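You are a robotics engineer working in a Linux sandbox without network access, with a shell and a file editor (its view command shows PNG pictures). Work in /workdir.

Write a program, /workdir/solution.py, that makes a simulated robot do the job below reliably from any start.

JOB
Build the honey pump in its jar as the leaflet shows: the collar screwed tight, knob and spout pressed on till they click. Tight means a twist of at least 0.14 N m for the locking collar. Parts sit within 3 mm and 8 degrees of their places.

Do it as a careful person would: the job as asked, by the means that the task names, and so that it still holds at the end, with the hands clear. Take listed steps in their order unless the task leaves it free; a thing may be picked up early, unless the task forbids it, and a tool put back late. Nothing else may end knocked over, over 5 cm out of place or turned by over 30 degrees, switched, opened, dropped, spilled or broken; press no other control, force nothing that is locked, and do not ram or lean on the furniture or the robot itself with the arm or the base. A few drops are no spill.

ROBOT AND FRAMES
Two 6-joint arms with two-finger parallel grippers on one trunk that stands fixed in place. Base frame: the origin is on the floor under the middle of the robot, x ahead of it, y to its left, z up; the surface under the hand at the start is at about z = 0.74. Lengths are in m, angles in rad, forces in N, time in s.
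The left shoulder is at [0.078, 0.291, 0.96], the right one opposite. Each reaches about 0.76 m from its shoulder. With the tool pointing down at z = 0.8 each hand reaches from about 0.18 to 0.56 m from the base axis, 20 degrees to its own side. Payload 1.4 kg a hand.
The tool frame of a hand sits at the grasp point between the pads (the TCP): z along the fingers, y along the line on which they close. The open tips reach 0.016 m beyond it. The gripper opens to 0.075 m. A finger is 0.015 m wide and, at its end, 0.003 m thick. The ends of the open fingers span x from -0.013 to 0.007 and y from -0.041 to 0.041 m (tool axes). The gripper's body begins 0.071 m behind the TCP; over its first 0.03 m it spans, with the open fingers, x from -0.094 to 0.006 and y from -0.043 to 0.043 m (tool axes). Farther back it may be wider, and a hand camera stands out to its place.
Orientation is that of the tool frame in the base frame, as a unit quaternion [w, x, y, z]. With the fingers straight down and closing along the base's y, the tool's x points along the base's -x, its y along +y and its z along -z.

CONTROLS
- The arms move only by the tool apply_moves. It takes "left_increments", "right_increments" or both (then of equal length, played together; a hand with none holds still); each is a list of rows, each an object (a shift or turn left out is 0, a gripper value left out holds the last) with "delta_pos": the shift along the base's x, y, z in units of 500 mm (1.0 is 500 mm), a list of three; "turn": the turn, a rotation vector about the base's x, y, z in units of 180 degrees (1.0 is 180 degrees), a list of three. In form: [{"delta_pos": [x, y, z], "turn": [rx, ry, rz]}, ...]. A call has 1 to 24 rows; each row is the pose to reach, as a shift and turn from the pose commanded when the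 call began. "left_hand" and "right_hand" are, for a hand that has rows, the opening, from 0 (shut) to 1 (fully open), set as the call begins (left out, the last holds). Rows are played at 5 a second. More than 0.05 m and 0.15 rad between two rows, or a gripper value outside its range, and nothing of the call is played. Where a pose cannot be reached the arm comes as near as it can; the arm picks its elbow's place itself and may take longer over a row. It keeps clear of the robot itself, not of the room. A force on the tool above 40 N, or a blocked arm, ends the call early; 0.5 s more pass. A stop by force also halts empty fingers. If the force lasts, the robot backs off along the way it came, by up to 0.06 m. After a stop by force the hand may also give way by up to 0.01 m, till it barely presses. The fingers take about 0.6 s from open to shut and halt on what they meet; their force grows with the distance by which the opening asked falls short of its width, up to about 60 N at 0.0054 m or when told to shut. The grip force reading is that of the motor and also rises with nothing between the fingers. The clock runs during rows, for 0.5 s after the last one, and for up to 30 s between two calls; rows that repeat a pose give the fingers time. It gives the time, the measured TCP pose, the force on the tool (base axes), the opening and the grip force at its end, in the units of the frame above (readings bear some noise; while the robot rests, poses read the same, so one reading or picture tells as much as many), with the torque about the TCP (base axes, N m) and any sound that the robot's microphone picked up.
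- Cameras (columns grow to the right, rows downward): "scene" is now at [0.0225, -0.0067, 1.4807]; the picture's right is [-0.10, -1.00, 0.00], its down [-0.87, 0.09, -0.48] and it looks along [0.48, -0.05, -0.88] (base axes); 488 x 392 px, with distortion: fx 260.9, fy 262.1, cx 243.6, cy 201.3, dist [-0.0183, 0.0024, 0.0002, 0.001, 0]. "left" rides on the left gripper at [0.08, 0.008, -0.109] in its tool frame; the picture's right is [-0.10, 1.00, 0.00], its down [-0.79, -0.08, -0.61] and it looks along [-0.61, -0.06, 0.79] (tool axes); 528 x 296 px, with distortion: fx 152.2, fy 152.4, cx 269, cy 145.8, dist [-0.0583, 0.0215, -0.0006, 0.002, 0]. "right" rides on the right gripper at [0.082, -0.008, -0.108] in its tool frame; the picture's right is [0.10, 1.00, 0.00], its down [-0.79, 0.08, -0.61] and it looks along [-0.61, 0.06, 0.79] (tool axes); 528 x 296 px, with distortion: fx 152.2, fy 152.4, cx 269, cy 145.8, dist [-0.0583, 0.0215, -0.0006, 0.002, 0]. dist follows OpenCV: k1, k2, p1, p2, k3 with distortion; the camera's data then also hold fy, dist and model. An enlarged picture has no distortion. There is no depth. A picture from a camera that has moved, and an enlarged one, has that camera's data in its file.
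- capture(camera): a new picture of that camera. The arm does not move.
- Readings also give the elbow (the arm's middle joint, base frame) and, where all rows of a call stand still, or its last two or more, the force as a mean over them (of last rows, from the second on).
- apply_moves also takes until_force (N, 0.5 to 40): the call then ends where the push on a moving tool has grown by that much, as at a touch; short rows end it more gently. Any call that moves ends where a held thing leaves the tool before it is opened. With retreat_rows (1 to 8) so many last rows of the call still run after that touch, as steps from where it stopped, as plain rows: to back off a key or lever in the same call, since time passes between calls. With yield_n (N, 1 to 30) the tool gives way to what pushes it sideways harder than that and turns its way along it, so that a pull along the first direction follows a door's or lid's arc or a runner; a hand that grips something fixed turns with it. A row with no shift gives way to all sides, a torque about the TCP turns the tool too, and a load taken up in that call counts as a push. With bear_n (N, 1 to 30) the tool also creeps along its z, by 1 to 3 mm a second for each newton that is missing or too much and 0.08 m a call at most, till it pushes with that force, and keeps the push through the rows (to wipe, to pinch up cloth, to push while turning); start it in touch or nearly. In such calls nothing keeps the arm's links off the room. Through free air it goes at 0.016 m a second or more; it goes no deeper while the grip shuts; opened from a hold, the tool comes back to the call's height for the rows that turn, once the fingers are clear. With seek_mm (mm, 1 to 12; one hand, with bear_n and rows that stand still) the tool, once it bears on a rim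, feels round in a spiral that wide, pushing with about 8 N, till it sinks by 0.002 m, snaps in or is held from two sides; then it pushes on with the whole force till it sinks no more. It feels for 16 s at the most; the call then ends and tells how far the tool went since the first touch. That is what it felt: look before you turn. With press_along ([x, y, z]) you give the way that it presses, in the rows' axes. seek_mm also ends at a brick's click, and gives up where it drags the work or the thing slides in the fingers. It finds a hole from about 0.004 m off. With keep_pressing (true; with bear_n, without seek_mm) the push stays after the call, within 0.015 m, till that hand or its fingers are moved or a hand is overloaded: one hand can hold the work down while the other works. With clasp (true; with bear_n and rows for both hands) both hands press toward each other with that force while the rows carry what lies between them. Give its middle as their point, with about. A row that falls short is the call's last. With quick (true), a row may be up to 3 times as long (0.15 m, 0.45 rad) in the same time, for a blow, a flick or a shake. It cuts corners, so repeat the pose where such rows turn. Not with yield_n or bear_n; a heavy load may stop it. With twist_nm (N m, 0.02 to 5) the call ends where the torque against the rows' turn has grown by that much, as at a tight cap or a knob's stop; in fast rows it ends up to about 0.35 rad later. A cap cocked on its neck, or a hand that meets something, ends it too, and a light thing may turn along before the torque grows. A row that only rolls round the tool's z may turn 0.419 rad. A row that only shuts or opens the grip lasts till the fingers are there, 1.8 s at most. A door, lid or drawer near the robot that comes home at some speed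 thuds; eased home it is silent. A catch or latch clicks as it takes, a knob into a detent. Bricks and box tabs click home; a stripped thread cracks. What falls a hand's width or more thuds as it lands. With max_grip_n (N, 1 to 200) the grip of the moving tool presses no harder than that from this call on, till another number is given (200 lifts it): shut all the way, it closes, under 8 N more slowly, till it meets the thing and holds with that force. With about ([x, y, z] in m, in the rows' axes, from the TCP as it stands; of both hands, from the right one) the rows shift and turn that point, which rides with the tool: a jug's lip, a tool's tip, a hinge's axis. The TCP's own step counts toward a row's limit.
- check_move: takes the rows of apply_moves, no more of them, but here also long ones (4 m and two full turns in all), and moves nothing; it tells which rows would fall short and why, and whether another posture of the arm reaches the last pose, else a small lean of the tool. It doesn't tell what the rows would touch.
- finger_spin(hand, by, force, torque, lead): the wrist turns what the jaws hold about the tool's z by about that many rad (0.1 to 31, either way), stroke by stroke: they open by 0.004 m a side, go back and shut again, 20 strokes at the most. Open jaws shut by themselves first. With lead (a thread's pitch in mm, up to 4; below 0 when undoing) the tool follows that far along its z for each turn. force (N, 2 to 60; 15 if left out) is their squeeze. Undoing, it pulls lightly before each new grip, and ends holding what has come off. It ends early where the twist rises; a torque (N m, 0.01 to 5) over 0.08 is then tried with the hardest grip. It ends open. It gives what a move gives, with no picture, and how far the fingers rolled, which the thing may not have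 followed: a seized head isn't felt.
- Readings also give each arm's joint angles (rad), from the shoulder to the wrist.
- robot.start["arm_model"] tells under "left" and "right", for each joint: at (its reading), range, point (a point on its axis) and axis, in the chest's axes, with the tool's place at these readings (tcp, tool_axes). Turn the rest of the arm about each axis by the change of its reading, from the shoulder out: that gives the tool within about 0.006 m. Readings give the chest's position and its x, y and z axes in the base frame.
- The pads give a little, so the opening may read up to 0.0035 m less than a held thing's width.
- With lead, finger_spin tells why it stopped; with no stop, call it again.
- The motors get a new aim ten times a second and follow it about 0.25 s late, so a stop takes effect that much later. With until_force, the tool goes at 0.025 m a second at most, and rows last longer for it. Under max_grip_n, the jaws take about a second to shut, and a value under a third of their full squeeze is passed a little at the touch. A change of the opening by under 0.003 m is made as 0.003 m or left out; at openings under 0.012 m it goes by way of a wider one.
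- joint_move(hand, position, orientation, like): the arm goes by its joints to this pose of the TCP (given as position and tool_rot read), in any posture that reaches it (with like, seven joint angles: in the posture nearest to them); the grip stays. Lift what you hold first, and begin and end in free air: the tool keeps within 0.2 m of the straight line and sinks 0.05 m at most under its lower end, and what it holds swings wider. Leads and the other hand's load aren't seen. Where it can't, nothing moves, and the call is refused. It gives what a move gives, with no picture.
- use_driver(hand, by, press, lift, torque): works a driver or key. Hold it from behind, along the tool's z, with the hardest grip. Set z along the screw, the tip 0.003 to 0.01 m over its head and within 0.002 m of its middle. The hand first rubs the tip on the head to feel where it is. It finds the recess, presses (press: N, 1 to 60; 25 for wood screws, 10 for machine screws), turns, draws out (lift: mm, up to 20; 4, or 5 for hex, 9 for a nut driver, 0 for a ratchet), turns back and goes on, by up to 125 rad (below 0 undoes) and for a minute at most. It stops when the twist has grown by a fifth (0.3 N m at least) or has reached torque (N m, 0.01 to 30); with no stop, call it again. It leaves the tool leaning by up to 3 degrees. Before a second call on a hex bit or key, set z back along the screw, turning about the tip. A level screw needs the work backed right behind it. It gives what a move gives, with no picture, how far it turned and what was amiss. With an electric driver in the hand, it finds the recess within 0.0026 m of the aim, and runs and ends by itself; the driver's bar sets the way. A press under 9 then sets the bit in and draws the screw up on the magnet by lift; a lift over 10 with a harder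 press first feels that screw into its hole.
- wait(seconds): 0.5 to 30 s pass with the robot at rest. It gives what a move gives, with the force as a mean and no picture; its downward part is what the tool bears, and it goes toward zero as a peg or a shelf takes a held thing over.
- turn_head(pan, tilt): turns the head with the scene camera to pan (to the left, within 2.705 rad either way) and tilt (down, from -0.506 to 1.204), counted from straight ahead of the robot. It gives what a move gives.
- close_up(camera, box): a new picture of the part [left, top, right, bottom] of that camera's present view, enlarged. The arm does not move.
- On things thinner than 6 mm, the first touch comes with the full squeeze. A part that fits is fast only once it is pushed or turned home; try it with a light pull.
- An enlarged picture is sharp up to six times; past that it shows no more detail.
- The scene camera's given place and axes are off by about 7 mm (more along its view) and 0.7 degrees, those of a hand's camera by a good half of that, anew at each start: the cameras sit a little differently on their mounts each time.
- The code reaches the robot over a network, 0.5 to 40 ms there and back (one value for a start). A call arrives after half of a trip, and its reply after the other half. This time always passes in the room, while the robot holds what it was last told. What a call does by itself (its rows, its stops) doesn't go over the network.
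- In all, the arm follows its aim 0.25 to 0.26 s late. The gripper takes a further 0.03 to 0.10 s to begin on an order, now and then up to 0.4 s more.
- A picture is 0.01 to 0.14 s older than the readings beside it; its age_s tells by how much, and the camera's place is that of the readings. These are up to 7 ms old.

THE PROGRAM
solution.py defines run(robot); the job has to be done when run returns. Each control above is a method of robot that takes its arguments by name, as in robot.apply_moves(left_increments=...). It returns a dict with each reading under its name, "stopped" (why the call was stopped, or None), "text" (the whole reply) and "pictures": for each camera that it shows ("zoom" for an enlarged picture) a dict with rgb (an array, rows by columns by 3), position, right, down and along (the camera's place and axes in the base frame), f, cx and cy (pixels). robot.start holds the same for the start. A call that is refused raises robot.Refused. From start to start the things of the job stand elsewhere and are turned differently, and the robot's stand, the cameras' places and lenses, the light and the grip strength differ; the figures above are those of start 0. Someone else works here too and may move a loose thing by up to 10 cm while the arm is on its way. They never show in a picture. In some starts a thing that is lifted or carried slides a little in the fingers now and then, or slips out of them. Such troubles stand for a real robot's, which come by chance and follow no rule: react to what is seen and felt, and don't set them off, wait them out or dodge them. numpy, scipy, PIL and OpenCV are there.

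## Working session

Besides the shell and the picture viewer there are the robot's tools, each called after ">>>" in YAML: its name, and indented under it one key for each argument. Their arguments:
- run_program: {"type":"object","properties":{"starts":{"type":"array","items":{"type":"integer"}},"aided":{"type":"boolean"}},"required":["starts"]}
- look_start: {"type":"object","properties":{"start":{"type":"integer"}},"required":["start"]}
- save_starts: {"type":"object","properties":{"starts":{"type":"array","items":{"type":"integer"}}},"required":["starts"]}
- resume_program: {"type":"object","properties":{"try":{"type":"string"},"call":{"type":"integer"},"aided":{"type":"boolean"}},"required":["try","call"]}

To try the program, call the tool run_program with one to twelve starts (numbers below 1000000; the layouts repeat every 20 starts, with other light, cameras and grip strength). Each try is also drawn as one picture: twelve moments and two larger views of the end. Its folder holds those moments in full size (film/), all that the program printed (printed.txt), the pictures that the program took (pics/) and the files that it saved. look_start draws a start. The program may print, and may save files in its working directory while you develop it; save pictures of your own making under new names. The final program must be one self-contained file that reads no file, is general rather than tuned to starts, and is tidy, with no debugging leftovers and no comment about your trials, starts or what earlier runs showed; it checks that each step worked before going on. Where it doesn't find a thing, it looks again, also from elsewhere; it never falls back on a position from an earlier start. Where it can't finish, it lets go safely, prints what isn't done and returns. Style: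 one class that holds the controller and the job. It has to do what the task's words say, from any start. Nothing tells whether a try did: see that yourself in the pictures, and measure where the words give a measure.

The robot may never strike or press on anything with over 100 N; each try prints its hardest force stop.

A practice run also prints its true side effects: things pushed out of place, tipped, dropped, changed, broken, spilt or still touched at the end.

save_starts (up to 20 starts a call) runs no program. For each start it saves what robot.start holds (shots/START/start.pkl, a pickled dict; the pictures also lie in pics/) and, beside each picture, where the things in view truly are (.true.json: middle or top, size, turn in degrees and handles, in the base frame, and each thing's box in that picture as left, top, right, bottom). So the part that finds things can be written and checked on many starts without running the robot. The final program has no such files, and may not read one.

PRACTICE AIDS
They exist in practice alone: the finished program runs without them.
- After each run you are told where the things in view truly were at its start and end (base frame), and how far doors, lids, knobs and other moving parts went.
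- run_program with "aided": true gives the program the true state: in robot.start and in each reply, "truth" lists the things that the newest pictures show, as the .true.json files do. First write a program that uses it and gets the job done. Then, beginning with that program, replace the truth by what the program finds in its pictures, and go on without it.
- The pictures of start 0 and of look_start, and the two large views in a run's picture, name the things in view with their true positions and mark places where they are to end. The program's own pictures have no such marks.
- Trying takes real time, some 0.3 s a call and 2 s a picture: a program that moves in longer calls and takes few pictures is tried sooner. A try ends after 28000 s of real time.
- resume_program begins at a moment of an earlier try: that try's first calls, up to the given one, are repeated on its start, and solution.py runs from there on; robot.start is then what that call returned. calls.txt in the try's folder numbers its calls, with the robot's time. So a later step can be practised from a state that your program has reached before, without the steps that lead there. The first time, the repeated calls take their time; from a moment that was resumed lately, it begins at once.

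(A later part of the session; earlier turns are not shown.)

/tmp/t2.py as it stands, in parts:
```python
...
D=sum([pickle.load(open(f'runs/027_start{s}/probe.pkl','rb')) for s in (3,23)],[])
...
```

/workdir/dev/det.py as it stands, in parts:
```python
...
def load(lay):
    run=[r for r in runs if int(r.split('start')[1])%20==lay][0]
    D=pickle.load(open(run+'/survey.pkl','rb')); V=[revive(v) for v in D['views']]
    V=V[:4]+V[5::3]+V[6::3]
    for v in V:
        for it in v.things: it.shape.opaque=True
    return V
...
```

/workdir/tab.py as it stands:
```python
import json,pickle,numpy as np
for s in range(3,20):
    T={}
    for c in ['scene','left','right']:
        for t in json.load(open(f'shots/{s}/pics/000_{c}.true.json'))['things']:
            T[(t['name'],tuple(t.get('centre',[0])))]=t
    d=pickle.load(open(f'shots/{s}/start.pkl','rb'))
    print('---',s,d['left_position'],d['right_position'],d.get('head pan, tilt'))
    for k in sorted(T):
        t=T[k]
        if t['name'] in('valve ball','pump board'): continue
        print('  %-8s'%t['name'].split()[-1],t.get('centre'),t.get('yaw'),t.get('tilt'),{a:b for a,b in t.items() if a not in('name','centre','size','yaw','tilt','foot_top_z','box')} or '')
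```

```bash
cd /workdir; cat dev/job.py dev/kit.py dev/steps_run.py dev/survey_run.py build.py; cat /tmp/t2.py; ls runs | tail -30
```

```text
"""dev harness: logs the methods, saves overlays and states"""
import sys; sys.path.insert(0,'/workdir/dev')
from kit import *
import kit
SHOTS=[]; CPU={}
def truth_err(J,part):
    T=truth_of(J.layout); n=part.name.split()[-1]
    if n not in T or n=='ball' or 'jar' not in T or not part.chain: return ''
    o=np.array(T['jar']['centre'])*(1,1,0)+(0,0,.754); F=placed(part.chain)
    tilt=angle_between(F[:3,2],Z)/DEG; tt=T[n].get('tilt',0)
    if n in('ring','spring'): tilt=min(tilt,180-tilt); tt=min(tt,180-tt)
    return '%.1f/%.0f'%(length(carry(F,part.shape.middle)+o-T[n]['centre'])/MM,tilt-tt)
def layout_of(): return int(os.getcwd().split('start')[-1].split('_')[0])%20
def save_state(J,name):
    r,rep=J.robot,J.reply; J.robot=None
    pickle.dump((J,r.n),open(name+'.pkl','wb')); J.robot=r; print(f'== state {name} at call {r.n}')
def load_state(path,spy):
    J,n=pickle.load(open(path,'rb')); J.robot=spy; spy.n=n; return J
def desc(t): return 'tilt %.0f head %.0f'%(angle_between(t[:3,2],-Z)/DEG,np.arctan2(t[1,2],t[0,2])/DEG)
def P(*a): print(*a,flush=True)
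class Job(HoneyPump):
    verbose=1
    def tag(s): return f'[{s.robot.n}]'
    def shot(s,views,text,names=None):
        SHOTS.append([draw(v,1,rad=.55,text=f'{s.robot.n} {text}' if not k else '',names=names) for k,v in enumerate(views)])
    def take(s,reply):
        super().take(reply)
        extra=[l for l in reply['text'].split('\n') if not l.startswith(('time_s','left_','right_','chest','head pan','left joints','right joints'))]
        if extra or reply['stopped']: P(s.tag(),'!!',reply['stopped'],extra,[a.angles.round(2) for a in s.arms] if reply['stopped'] or 'reach' in reply['text'] else '')
    def survey(s,gaze,views):
        V=super().survey(gaze,views)
        P(s.tag(),'survey',' | '.join(f'{p.name[:4]} {p.score:.2f} {truth_err(s,p)}' for p in s.parts if not p.done and len(p.chain)<2))
        mont([draw(v,1,rad=.6) for v in V],f'survey{s.robot.n}.png',4,1); return V
    def confirm(s,arm,part,afresh=False):
        was=placed(part.chain); r=super().confirm(arm,part,afresh)
        P(s.tag(),'confirm',part.name,arm.name,'%.2f'%part.score,truth_err(s,part),mm(twist(was,placed(part.chain))) if r else 'GONE')
        s.shot(showing(part.views[-1:],part,*(part.chain or (node(was),))),f'{part.name} {part.score:.2f}'); return r
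    def plan_pick(s,part):
        arm,g,w=r=super().plan_pick(part); P(s.tag(),'plan',part.name,arm.name,np.round(s.cost,2),'w %.1f'%(w/MM),desc(placed(part.chain)@g)); return r
    def line_up(s,arm,tool,direction,within,point=(0,0,0)):
        e=lambda: ((carry(arm.tool.pose,point)-carry(tool,point))/MM).round(1)
        n=s.robot.n; m0=e(); super().line_up(arm,tool,direction,within,point)
        if s.verbose and s.robot.n>n: P(s.tag(),'  line_up',s.robot.n-n,m0,'->',e())
    def watch(s,part,hands,*a):
        V=super().watch(part,hands,*a); F=placed(part.chain)
        P(s.tag(),'watch',part.name,(F[:3,3]/MM).round(1),(rotvec(F[:3,:3])/DEG).round(1) if not part.round else (F[:2,2]/DEG).round(1),np.round([agreement([v],part.name)[0] for v in V],2)); s.shot(V,'watch '+part.name); return V
    def glide(s,arm,tool,*a,**k):
        r=super().glide(arm,tool,*a,**k)
        if s.verbose>1 or not r: P(s.tag(),'  glide',((arm.tool.pose-tool)[:3,3]/MM).round(1),'F',s.reply[arm.name+'_wrist_force'],s.reply['stopped'] or '',sound(s.reply))
        return r
    def set_fingers(s,arm,opening,force=200):
        super().set_fingers(arm,opening,force)
        if s.verbose: P(s.tag(),'  fingers %.1f -> %.1f  %.0fN'%(opening/MM,arm.width/MM,s.reply[arm.name+'_grasp_force']),sound(s.reply))
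    def measure(s,arm,around,radius,helpers=(),hosts=()):
        held=arm.part.chain[1]; was=held.pose; F0=s.held_pose(arm); H=[placed(h.chain) for h in hosts]; V=super().measure(arm,around,radius,helpers,hosts)
        d=held.pose@inverse(was); F=s.held_pose(arm)
        P(s.tag(),'measure',arm.part.name,'slip',mm(twist(np.eye(4),d)),'moved',((F-F0)[:3,3]/MM).round(1),'at',(F[:3,3]/MM).round(1),(F[:2,2]/DEG).round(1),'agree',np.round([agreement([v],arm.part.name)[0] for v in V],2),*[f'host {(placed(h.chain)[:3,3]/MM).round(1)} {(rotvec(placed(h.chain)[:3,:3])/DEG).round(1)}' for h in hosts if h.chain])
        s.shot(V,'measure '+arm.part.name); return V
def sound(r):
    return ' '.join(l for l in r['text'].split('\n') if any(w in l.lower() for w in('sound','heard','click','thud','crack')))
def flush_shots(name='shots'):
    ims=[im for row in SHOTS for im in row]
    ims=[cv2.resize(im,(round(im.shape[1]*296/im.shape[0]),296)) for im in ims]
    for k in range(0,len(ims),16): mont(ims[k:k+16],f'{name}{k//16}.png',4,1)
    SHOTS.clear()

def resume(robot,path):
    spy=Spy(robot); J=load_state('/workdir/runs/'+path+'.pkl',spy)
    fresh=Job.__new__(Job); fresh.parts=kit_parts()
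    for p,q in zip(J.parts,fresh.parts):
        for k,v in vars(q).items():
            if k not in('chain','views','done','guesses'): setattr(p,k,v)
    J.set_seats(); J.reply=robot.start; return spy,J
"""dev helpers: drawing, logging, truth"""
import sys,time,pickle,os,json,glob,traceback
sys.path.insert(0,'/workdir'); sys.path.insert(0,'/workdir/dev')
import core
from core import *
from mont import mont
np.set_printoptions(precision=4,suppress=True,linewidth=170)
def draw(view,scale=2,names=None,rad=0.7,text=''):
    im=cv2.resize(view.rgb[:,:,::-1],None,fx=scale,fy=scale,interpolation=cv2.INTER_CUBIC)
    for it in view.things:
        if not len(it.shape.edges) or (names and it.name not in names): continue
        _,px,n=outline(view,it,view.things)
        for p in (px+0.5)*scale-0.5: cv2.circle(im,(int(p[0]*16),int(p[1]*16)),int(16*rad),(255,0,255) if it.name in LANDMARKS else (0,255,255) if 'finger' in it.name else (0,255,0),-1,cv2.LINE_AA,4)
    if text: cv2.putText(im,text,(3,16),0,.55,(0,0,0),3); cv2.putText(im,text,(3,16),0,.55,(0,255,255),1)
    return im
def mm(t): return np.r_[t[...,:3]*1000,t[...,3:]/DEG].round(1)
class Spy:
    """counts and times the robot's calls"""
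    def __init__(s,robot): s.r=robot; s.start=robot.start; s.Refused=robot.Refused; s.n=0; s.t={}; s.truth={}; s.tape=[robot.start]
    def __getattr__(s,name):
        f=getattr(s.r,name)
        def call(**kw):
            t=time.time(); r=f(**kw); s.n+=1; e=s.t.setdefault(name,[0,0]); e[0]+=1; e[1]=round(e[1]+time.time()-t,1)
            for k in r.get('truth') or []: s.truth[k['name'].split()[-1]]=k
            s.tape.append((name,kw,r))
            s.now=r.get('time_s',0)
            return r
        return call
def truth_of(layout):
    f=f'/tmp/truth{layout}.pkl'
    if not os.path.exists(f):
        T={}
        for g in glob.glob('/workdir/shots/*/pics/*.true.json'):
            if int(g.split('/')[3])%20==layout:
                for t in json.load(open(g))['things']: T.setdefault(t['name'].split()[-1],t)
        pickle.dump(T,open(f,'wb'))
    return pickle.load(open(f,'rb'))
def slim(v): return Record(**{k:x for k,x in v.__dict__.items() if k not in('tensor','distances','camera')},cam=v.camera.name)

class Replay:
    def __init__(s,run):
        s.tape=pickle.load(open(f'/workdir/runs/{run}/tape.pkl','rb')); s.start=s.tape[0]; s.k=0; s.Refused=KeyError
    def __getattr__(s,name):
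        def call(**kw):
            s.k+=1; n,_,r=s.tape[s.k]; assert n==name,(s.k,n,name); return r
        return call
def revive(v):
    """recompute the tensor of a slimmed view"""
    w=make_view(dict(rgb=v.rgb,f=v.focal[0],fy=v.focal[1],cx=v.centre[0]+.5,cy=v.centre[1]+.5,position=v.told[:3,3],right=v.told[:3,0],down=v.told[:3,1],along=v.told[:3,2]))
    v.tensor=w.tensor; v.camera=Record(name=v.cam); return v
def crops(V,point,radius=.06,size=230,names=None,most=6):
    """enlarged crops around a world point from the views that show it"""
    out=[]
    for v in V:
        p=carry(inverse(placed(v.chain)),point); c=project(v,p); r=v.focal[0]*radius/max(p[2],.01)
        if p[2]<=0 or (c<0).any() or (c>v.size).any(): continue
        s=size/2/r; im=cv2.warpAffine(v.rgb[:,:,::-1],np.array([[s,0,size/2-s*c[0]],[0,s,size/2-s*c[1]]]),(size,size),flags=cv2.INTER_CUBIC)
        for it in v.things:
            if len(it.shape.edges) and (it.name in names if names else True):
                for q in (outline(v,it,v.things)[1]-c)*s+size/2:
                    if (abs(q)<2000).all(): cv2.circle(im,(int(q[0]*16),int(q[1]*16)),9,(255,0,255) if it.name in LANDMARKS else (0,255,255) if 'finger' in it.name else (0,255,0),-1,cv2.LINE_AA,4)
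        out.append((-r,im))
    out=[im for _,im in sorted(out,key=lambda t:t[0])][:most]
    return out+[np.zeros((size,size,3),np.uint8)]*(most-len(out))
import sys; sys.path.insert(0,'/workdir/dev')
from job import *
def run(robot):
    t0=time.time(); spy,J=resume(robot,'023_start3/survey'); J.verbose=2
    try:
        for part in J.parts[:5]:
            arm,turn,depth=J.bring(part); P('turn',desc(J.tool_over(arm,part.seat.gates[0],turn,0)),depth)
            helpers=J.put(arm,turn,depth); P('offset',J.offset(arm,part.seat.gates[-1],turn)/MM); J.let_go(arm); part.done=True
            if part.name in('body','plunger'): J.watch(part,[arm]+helpers,steps(-30,20,1) if part.round else [0])
            else:
                J.shot([J.look(h,np.array([0,0,.11]),.06)[1] for h in [arm]+helpers]+[J.snap(J.scene,(0,0,.11),.06)],'after'); part.chain=()
            save_state(J,part.name.replace(' ','_'))
    except Exception: traceback.print_exc(file=sys.stdout)
    flush_shots(); print(spy.t,time.time()-t0)
import sys; sys.path.insert(0,'/workdir/dev')
from kit import *
def run(robot):
    t0=time.time(); spy=Spy(robot); J=HoneyPump(spy)
    try:
        V=J.find_kit(); print('kit %.2f'%kit_agreement(V),inverse(J.fixtures[-1].chain[0].pose)[:3,3])
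        for arm in J.arms:
            for x in(-.11,.07):
                f=arm.flaws.copy()
                vs=J.hand_views(arm,np.array([x,.19*arm.side,.02])); V+=vs
                if vs: V.append(J.snap(arm,np.array([x*1.2,0,0]),.1))
                print(arm.name,'%.2f'%kit_agreement(vs),'corr',mm(twist(true_links(arm,arm.angles,f)[6],arm.tool.pose)))
            J.park(arm)
        mont([draw(v,1,rad=.6) for v in V],'views.png',4,1)
        pickle.dump(dict(views=[slim(v) for v in V],arms=J.arms,fixtures=J.fixtures),open('survey.pkl','wb'))
    except Exception: traceback.print_exc(file=sys.stdout)
    pickle.dump(spy.tape,open('tape.pkl','wb'))
import glob,sys
src=''.join(open(f).read() for f in sorted(glob.glob('/workdir/src/*.py')))
open('/workdir/dev/core.py','w').write(src)
if len(sys.argv)>1 and sys.argv[1]=='final': open('/workdir/solution.py','w').write(src)
print(src.count('\n'),'lines; longest',max(map(len,src.split('\n'))))
import sys,re; sys.path.insert(0,'/workdir/dev')
from kit import *
from collections import Counter
D=sum([pickle.load(open(f'runs/027_start{s}/probe.pkl','rb')) for s in (3,23)],[])
SL,SR=pose((.06,.3,.96)),pose((.06,-.3,.96))
def things(S,q):
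    f=S@links(q); t=node(f[6])
    return [thing('f',FINGER_SHAPES[s],t,node(pose(s*.0375*Y))) for s in(-1,1)]+[thing('palm',PALM,t)]+[thing('limb',form,node(f[k])) for k,form in LIMB_SHAPES.items()]
def gap(q,T):
    f=SL@links(q); e=.15
    return np.array([min(clearance(f[6]@pose(s*.0375*Y),FINGER_BEADS[s],T,e) for s in(-1,1)),clearance(f[6],PALM_BEADS,T,e)]+[clearance(f[k],b,T,e) for k,b in LIMB_BEADS.items()])/MM
C=Counter(); rows={}
for aims,r,t in D:
    m=re.search(r'\(row (\d+): ([^;]*);',t); why=m.group(2) if m else t[:30]; C[why]+=1
    q=aims[int(m.group(1))-1] if m else aims[-1]
    rows.setdefault(why,[]).append((gap(q,[thing('t',TRUNK)]),gap(q,things(SR,r)),q,(SL@tool_at(q))[:3,3]))
print(C)
for why,R in rows.items():
    a=np.array([x[0].min() for x in R]); b=np.array([x[1].min() for x in R])
    print(why,'trunk',np.percentile(a,[0,2,10,50,90,100]).round(),'arm',np.percentile(b,[0,2,10,50,90,100]).round())
    if 'body' in why or 'itself' in why:
        for x in sorted(R,key=lambda x:-x[0].min())[:6]: print('   ',x[0].round(),x[2].round(2),x[3].round(2))
    if 'other' in why:
        for x in sorted(R,key=lambda x:-x[1].min())[:10]: print('   ',x[1].round())
018_start1
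018_start2
018_start3
018_start4
018_start5
018_start6
018_start7
018_start8
018_start9
019_start10
019_start11
019_start12
019_start13
019_start14
019_start16
019_start18
019_start19
019_start55
019_start57
020_start1
021_start3
021_start5
022_start3
022_start5
023_start3
024_start3
025_start3
026_start3
027_start23
027_start3
```

View /workdir/start0/pics/000_scene.png

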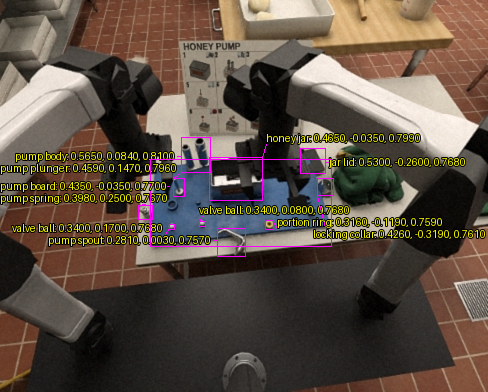

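```bash
cd /workdir; python3 tab.py | head -80; cat runs/024_start3/printed.txt | head -80; ls runs/024_start3 runs/023_start3; ls pics old
```

```text
--- 3 [0.2766, 0.4443, 0.9962] [0.2856, -0.1719, 0.9963] [-0.311, 1.07]
  t-shirt  [0.4, -0.505, 0.784] None None {'corners': [[0.483, -0.602, 0.742], [0.492, -0.442, 0.786], [0.299, -0.44, 0.746], [0.312, -0.614, 0.749]], 'top_z': 0.882, 'own_corners': [[0.304, -0.523, 0.742], [0.415, -0.489, 0.741], [0.306, -0.603, 0.749], [0.324, -0.443, 0.741]], 'lies_open': 0.12, 'neck': [0.506, -0.535, 0.746]}
  jar      [0.415, -0.085, 0.799] -90.0 0 
  lid      [0.492, -0.3, 0.768] 6.0 0 
  collar   [0.228, -0.26, 0.761] -5.0 24 
  ring     [0.336, -0.082, 0.759] -25.0 0 
  body     [0.421, 0.097, 0.81] -10.0 0 
  knob     [0.367, -0.341, 0.766] 110.0 0 
  plunger  [0.451, 0.179, 0.796] -64.0 0 
  spout    [0.238, -0.356, 0.752] -119.0 105 
  spring   [0.538, 0.128, 0.767] -32.0 0 
--- 4 [0.2651, 0.0744, 0.9968] [0.3279, -0.2211, 0.9969] [-0.257, 1.005]
  t-shirt  [0.5, -0.555, 0.784] None None {'corners': [[0.583, -0.652, 0.742], [0.592, -0.492, 0.786], [0.399, -0.49, 0.746], [0.412, -0.664, 0.749]], 'top_z': 0.882, 'own_corners': [[0.404, -0.573, 0.742], [0.515, -0.539, 0.741], [0.406, -0.653, 0.749], [0.424, -0.493, 0.741]], 'lies_open': 0.12, 'neck': [0.606, -0.585, 0.746]}
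  jar      [0.515, -0.135, 0.799] -90.0 0 
  lid      [0.55, -0.31, 0.768] -90.0 0 
  collar   [0.641, -0.246, 0.761] 117.0 25 
  ring     [0.325, -0.159, 0.745] 28.0 0 
  body     [0.695, 0.123, 0.759] 128.0 90 
  knob     [0.371, -0.097, 0.766] 16.0 0 
  plunger  [0.55, -0.032, 0.796] -107.0 0 
  spout    [0.438, -0.345, 0.766] 122.0 105 
  spring   [0.427, 0.047, 0.781] -79.0 0 
--- 5 [0.2259, 0.5015, 0.9957] [0.2663, -0.0548, 0.9969] [-0.208, 0.96]
  jar      [0.565, 0.065, 0.799] -90.0 0 
  lid      [0.6, -0.11, 0.768] -90.0 0 
  collar   [0.386, -0.206, 0.76] -30.0 23 
  ring     [0.47, -0.222, 0.745] -41.0 0 
  body     [0.618, 0.223, 0.81] 170.0 0 
  knob     [0.407, 0.131, 0.766] -49.0 0 
  plunger  [0.467, 0.233, 0.796] -36.0 0 
  spout    [0.475, -0.106, 0.766] -57.0 105 
--- 6 [0.2634, 0.4591, 1.0237] [0.2993, -0.1463, 0.9965] [-0.428, 1.138]
  jar      [0.515, -0.085, 0.799] -90.0 0 
  lid      [0.562, -0.31, 0.768] 48.0 0 
  ring     [0.423, -0.215, 0.759] 116.0 0 
  body     [0.613, 0.1, 0.81] 26.0 0 
  knob     [0.376, -0.022, 0.766] 75.0 0 
  plunger  [0.538, 0.154, 0.796] 150.0 0 
  spout    [0.341, -0.245, 0.76] -176.0 113 
  spring   [0.425, 0.157, 0.781] 116.0 0 
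--- 7 [0.3118, 0.1167, 0.9967] [0.305, -0.1428, 1.0012] [-0.028, 1.058]
  t-shirt  [0.45, -0.455, 0.784] None None {'corners': [[0.533, -0.552, 0.742], [0.542, -0.392, 0.786], [0.349, -0.39, 0.746], [0.362, -0.564, 0.749]], 'top_z': 0.882, 'own_corners': [[0.354, -0.473, 0.742], [0.465, -0.439, 0.741], [0.356, -0.553, 0.749], [0.374, -0.393, 0.741]], 'lies_open': 0.12, 'neck': [0.556, -0.485, 0.746]}
  jar      [0.465, -0.035, 0.799] -90.0 0 
  lid      [0.538, -0.269, 0.768] 153.0 0 
  collar   [0.284, -0.111, 0.762] -45.0 32 
  ring     [0.313, -0.179, 0.759] -174.0 0 
  body     [0.549, 0.233, 0.81] 109.0 0 
  knob     [0.574, -0.073, 0.766] -167.0 0 
  plunger  [0.593, 0.062, 0.782] -167.0 0 
  spout    [0.291, -0.027, 0.757] 171.0 74 
  spring   [0.387, 0.071, 0.781] -114.0 0 
--- 8 [0.2573, 0.0774, 1.0207] [0.2975, -0.1507, 0.9959] [-0.321, 1.033]
  jar      [0.465, -0.135, 0.799] -90.0 0 
  lid      [0.539, -0.349, 0.768] -137.0 0 
  collar   [0.262, -0.302, 0.762] 84.0 90 
  body     [0.477, 0.077, 0.81] 14.0 0 
  plunger  [0.409, 0.154, 0.782] 155.0 0 
  spout    [0.317, -0.387, 0.761] -50.0 91 
  spring   [0.314, 0.025, 0.781] -135.0 0 
--- 9 [0.2708, 0.0512, 0.9973] [0.3247, -0.2272, 0.9961] [-0.38, 1.004]
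  jar      [0.515, -0.185, 0.799] -90.0 0 
  lid      [0.564, -0.38, 0.768] 127.0 0 
  collar   [0.356, -0.33, 0.767] -176.0 0 
  ring     [0.425, -0.136, 0.759] -97.0 0 
  body     [0.41, 0.084, 0.81] 174.0 0 
  knob     [0.645, -0.233, 0.752] 101.0 0 
  plunger  [0.431, -0.006, 0.796] 148.0 0 
  spout    [0.346, -0.449, 0.754] -147.0 112 
  spring   [0.62, -0.08, 0.781] -118.0 0 
--- 10 [0.2907, 0.4219, 0.9927] [0.2292, -0.4983, 0.9941] [-0.307, 1.045]
  t-shirt  [0.5, -0.555, 0.784] None None {'corners': [[0.583, -0.652, 0.742], [0.592, -0.492, 0.786], [0.399, -0.49, 0.746], [0.412, -0.664, 0.749]], 'top_z': 0.882, 'own_corners': [[0.404, -0.573, 0.742], [0.515, -0.539, 0.741], [0.406, -0.653, 0.749], [0.424, -0.493, 0.741]], 'lies_open': 0.12, 'neck': [0.606, -0.585, 0.746]}
  lid      [0.636, -0.23, 0.766] -88.0 14 
  collar   [0.328, -0.27, 0.761] -160.0 25 
  ring     [0.48, -0.299, 0.759] -29.0 0 
  body     [0.523, 0.098, 0.81] 105.0 0 
  knob     [0.545, -0.263, 0.766] -163.0 0 
  plunger  [0.587, 0.013, 0.796] -60.0 0 
  spout    [0.396, -0.389, 0.766] 77.0 105 
  spring   [0.442, 0.123, 0.781] -158.0 0 
--- 11 [0.2598, 0.0816, 0.9968] [0.2898, -0.1644, 0.9962] [-0.356, 1.051]
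[30] confirm body left 0.30 0.6/0 [-0.2  0.3  0.   0.   0.   0.1]
[30] plan body right [1.6  0.58] w 31.6 tilt 38 head 80
[31]   fingers 45.6 -> 46.0  0N 
[34] confirm body right 0.30 0.6/0 [ 0.  -0.1  0.  -0.  -0.  -0. ]
[35]   glide [-0.5 -0.3  1. ] F [-1.3, -0.9, 0.1]  
[36]   glide [-0.4  0.5  1.7] F [-1.7, -0.8, 0.8]  
[38]   line_up 2 [-0.4  0.5  1.7] -> [-0.5 -0.4 -0.7]
[39]   fingers 0.0 -> 29.9  60N 
[40]   glide [-2.5 -2.6 -7.7] F [-1.3, -0.8, -5.2]  
[43] measure body slip [ 7.  -0.6 -7.8  0.7 -4.   1.6] moved [ 0.  -4.2  0.7] at [  1.7 171.2  31.6] [ 0.7 -2.5] agree [0.57 0.6 ]
turn tilt 34 head 1 0.016
[50] measure body slip [ 3.8  1.1 -4.4 -0.1 -2.2 -1.4] moved [-1.3  3.3  3.3] at [ -3.3   5.3 116.2] [-2.1  0.3] agree [0.68 0.56 0.67]
[51]   glide [-1.3  0.1 -1. ] F [0.9, 0.5, -2.9]  
[52]   glide [-0.1  0.1 -0.3] F [0.1, -0.4, -2.7]  
[57] measure body slip [ 0.2 -0.  -0.2  0.1  0.3  0.1] moved [-0.1  0.5  0.4] at [-0.3  0.8 81.1] [ 0.3 -0.1] agree [0.62 0.61 0.65]
[58]   glide [-0.5 -0.8 -0.7] F [0.1, 0.4, -3.8]  
[59]   line_up 1 [-1.5 -0.6 -0.7] -> [-0.9  0.5  0.5]
[60]   glide [-1.2  0.7 -0.2] F [-0.4, -0.2, -3.3]  
[61]   glide [-0.9  0.9  2.9] F [0.1, 0.5, 0.4]  
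offset [ -0.484    0.9079 -13.15  ]
[62]   fingers 38.9 -> 38.9  0N 
[63]   glide [-0.3  0.1  0.8] F [1.1, 1.7, 0.6]  
[68] watch body [-0.3  0.6  4.5] [ 0.1 -0.   0.1] [0.67 0.57 0.74]
== state body at call 68
[71] confirm first ball left 0.59  [ -0.3  -0.2   1.3 117.9  78.9 -98.6]
[71] plan first ball left [4.48 1.48] w 16.0 tilt 30 head 65
[72]   fingers 30.0 -> 30.1  0N 
Traceback (most recent call last):
  File "solution.py", line 7, in run
    arm,turn,depth=J.bring(part); P('turn',desc(J.tool_over(arm,part.seat.gates[0],turn,0)),depth)
                   ~~~~~~~^^^^^^
  File "/workdir/dev/core.py", line 1612, in bring
    self.pick(part)
    ~~~~~~~~~^^^^^^
  File "/workdir/dev/core.py", line 1455, in pick
    self.travel(arm, motor_angles(arm, planned @ pose(-APPROACH * Z)))
    ~~~~~~~~~~~^^^^^^^^^^^^^^^^^^^^^^^^^^^^^^^^^^^^^^^^^^^^^^^^^^^^^^^
  File "/workdir/dev/core.py", line 1176, in travel
    if route is None or not self.drive(arm, route, 0.7 if arm.part else 1.0):
                            ~~~~~~~~~~^^^^^^^^^^^^^^^^^^^^^^^^^^^^^^^^^^^^^^
  File "/workdir/dev/core.py", line 1106, in drive
    return self.send(arm, aims[1:], **options)
           ~~~~~~~~~^^^^^^^^^^^^^^^^^^^^^^^^^^
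  File "/workdir/dev/core.py", line 1082, in send
    self.jump(arm, arm.angles)
    ~~~~~~~~~^^^^^^^^^^^^^^^^^
  File "/workdir/dev/core.py", line 1092, in jump
    self.take(self.robot.joint_move(hand=arm.name, position=tool[:3, 3].tolist(), orientation=turn.tolist(),
              ~~~~~~~~~~~~~~~~~~~~~^^^^^^^^^^^^^^^^^^^^^^^^^^^^^^^^^^^^^^^^^^^^^^^^^^^^^^^^^^^^^^^^^^^^^^^^^
  File "/workdir/dev/kit.py", line 23, in call
    t=time.time(); r=f(**kw); s.n+=1; e=s.t.setdefault(name,[0,0]); e[0]+=1; e[1]=round(e[1]+time.time()-t,1)
                     ~^^^^^^
Refused: it found no way there; nothing moved
{'apply_moves': [23, 43.6], 'capture': [10, 5.2], 'close_up': [14, 5.7]} 68.2536792755127
runs/023_start3:
body.pkl
brought.pkl
calls.txt
film
film.png
pics
printed.txt
shots0.png
shots1.png
solution.py
survey.pkl
survey27.png

runs/024_start3:
body.pkl
calls.txt
film
film.png
pics
printed.txt
shots0.png
solution.py
old:
src0

pics:Exception ignored on flushing sys.stdout:
BrokenPipeError: [Errno 32] Broken pipe
```

```bash
cd /workdir; cat >> /tmp/t2.py <<'E'
for why,R in rows.items():
    if 'end' in why or 'take' in why:
        print(why)
        for x in R: print('   ',x[2].round(3),x[0].min().round(),x[1].min().round())
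print(D[0][2][:600])
E
python3 /tmp/t2.py | tail -40; cat solution.py; python3 - <<'E'
import pickle
s=pickle.load(open('/workdir/shots/0/start.pkl','rb'))
for j in s['arm_model']['left']['joints'] if 'joints' in s['arm_model']['left'] else s['arm_model']['left'].items(): print(j)
E
```

```text
    [28.  9. 45. 94.  1.] [-0.67  0.16  2.67  0.32  0.74 -1.7 ] [0.27 0.24 0.78]
    [  1.  10.  45. 124.  29.] [-0.09  0.    2.64  0.61 -0.09  1.23] [0.21 0.31 0.8 ]
    [ -1.  47.  39. 113. 109.] [-0.87  0.76  1.67  0.8  -1.19  1.3 ] [ 0.2  -0.08  0.83]
    [48. -2. 39. 85.  2.] [-1.26  0.77  1.66  0.01  0.57 -0.51] [ 0.29 -0.18  0.8 ]
the arm can't take that pose from this posture trunk [32. 32. 32. 40. 43. 43.] arm [ 10.  12.  20. 150. 150. 150.]
the arm would meet the other arm trunk [35. 36. 38. 42. 44. 45.] arm [-43. -39. -33. -20. -10.  18.]
    [ 18.  36. 150. 150.  61.]
    [ 33.  16. 150.   3.   9.]
    [  3.   6. 150.  96.  15.]
    [104.  15. 150.  -0.   3.]
    [ 60.   2. 150.  21.  -5.]
    [  9.  -5. 150. 120.  21.]
    [ 90.   1. 150.   3.  -6.]
    [ 74.  -1. 150.  -5.  -8.]
    [ 41.  28. 150.  22. -10.]
    [ 80.  34. 150. 105. -10.]
joint 4 at its end (1 is at the shoulder)
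    [-0.889  1.     0.802  1.255 -0.669  1.544] 35.0 150.0
    [-0.815  0.477  1.258  1.285 -0.234  1.57 ] 43.0 150.0
    [-0.327  0.37   1.249  0.894 -0.913  1.837] 44.0 29.0
    [-0.321  0.212  1.504  1.026 -0.958  1.954] 45.0 56.0
joint 6 at its end (1 is at the shoulder)
    [-0.891  0.845  1.079  1.437 -0.115  1.556] 38.0 150.0
    [-0.792  0.366  2.228  0.608  0.018  1.643] 31.0 150.0
    [-0.924  0.814  1.339  1.03  -0.163  1.567] 38.0 150.0
    [-0.719 -0.08   1.906  1.382 -0.27   1.721] 45.0 150.0
    [-0.945 -0.179  2.608 -0.234 -0.142  1.407] 33.0 150.0
    [-0.614  0.671  1.621  0.895 -0.029  1.855] 40.0 150.0
    [-0.182 -0.063  2.622 -0.253 -0.936  1.813] 45.0 88.0
    [-0.906  0.293  1.947  0.47  -0.286  1.556] 44.0 150.0
    [-0.802  0.572  1.429  1.203 -0.051  1.629] 42.0 150.0
    [-0.733  0.292  2.193  0.182 -1.015  1.449] 44.0 150.0
    [-0.46  -0.063  2.033  0.634 -0.324  1.899] 45.0 43.0
the arm can't take that pose from this posture
    [-0.9    0.679  1.9   -0.575 -0.461  1.233] 40.0 150.0
    [-0.896  1.158  0.807  0.862 -0.064  1.55 ] 32.0 150.0
    [-0.722  1.073  0.816  0.902 -0.54   1.61 ] 33.0 150.0
    [-0.355  0.436  1.505  0.511 -0.915  1.763] 43.0 36.0
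    [-0.416  0.439  1.265  0.816 -0.797  1.759] 43.0 10.0
every row is in reach
import sys,re; sys.path.insert(0,'/workdir/dev')
from job import *
def run(robot):
    J=HoneyPump(robot); rng=np.random.default_rng(int(os.getcwd().split('start')[-1])); L,R=J.arms; out=[]
    for a in J.arms: J.jump(a,a.rest)
    def probe(q):
        aims=np.linspace(L.aim,q,25)[1:]; s=tool_at(L.aim)
        rows=[{"delta_pos":((t-s)[:3,3]/.5).tolist(),"turn":(rotvec(t[:3,:3]@s[:3,:3].T)/np.pi).tolist()} for t in tool_at(aims)]
        try: txt=robot.check_move(left_increments=rows)['text']
        except robot.Refused as e: txt='REF '+str(e)
        out.append((aims,R.aim.copy(),txt))
    def sample(lo,hi):
        while True:
            t=tool_pose(rng.uniform(lo,hi),rng.uniform(-np.pi,np.pi),rng.uniform(0,1.4),rng.uniform(-1.5,1.5)); q=joint_angles(inverse(L.shoulder)@t)
            if leeway(q)>.03: return q
    for k in range(120): probe(sample((.18,-.3,.75),(.45,.5,1.0)))
    for k in range(4):
        J.jump(R,joint_angles(inverse(R.shoulder)@tool_pose((.42,-.05,.98),rng.uniform(0,1),rng.uniform(.6,1),rng.uniform(-.3,.3))))
        for j in range(35): probe(sample((.3,-.05,.85),(.55,.12,1.1)))
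    pickle.dump(out,open('probe.pkl','wb')); print(out[0][2]); print([t for _,_,t in out if 'meet' in t][0])
('at', [0.48119, 0.17488, 0.0, 1.47288, 1.48091, 1.55666, 0.47595])
('range', [[-2.58309, 3.01942], [-1.53589, 2.05949], [0.0, 0.0], [0.03491, 3.05433], [-1.53589, 1.53589], [0.03491, 3.10669], [-2.05949, 2.05949]])
('point', [[0.06, 0.3, -0.0409], [0.0777, 0.2907, 0.0], [0.0777, 0.2907, 0.0], [0.1184, 0.2695, 0.26], [0.3391, 0.1543, 0.301], [0.3749, 0.1356, 0.2275], [0.3401, 0.1532, 0.1917]])
('axis', [[0.0, 0.0, -1.0], [0.4628, 0.8865, 0.0], [0.0, 0.0, 0.0], [0.4628, 0.8865, 0.0], [0.4628, 0.8865, 0.0], [0.8864, -0.4628, 0.013], [-0.0049, 0.0186, 0.9998]])
('slides', [False, False, False, False, False, False, False])
('tcp', [0.2968, 0.151, 0.0605])
('tool_axes', [[-1.0, 0.0052, -0.005], [0.0053, 0.9998, -0.0186], [0.0049, -0.0186, -0.9998]])
```

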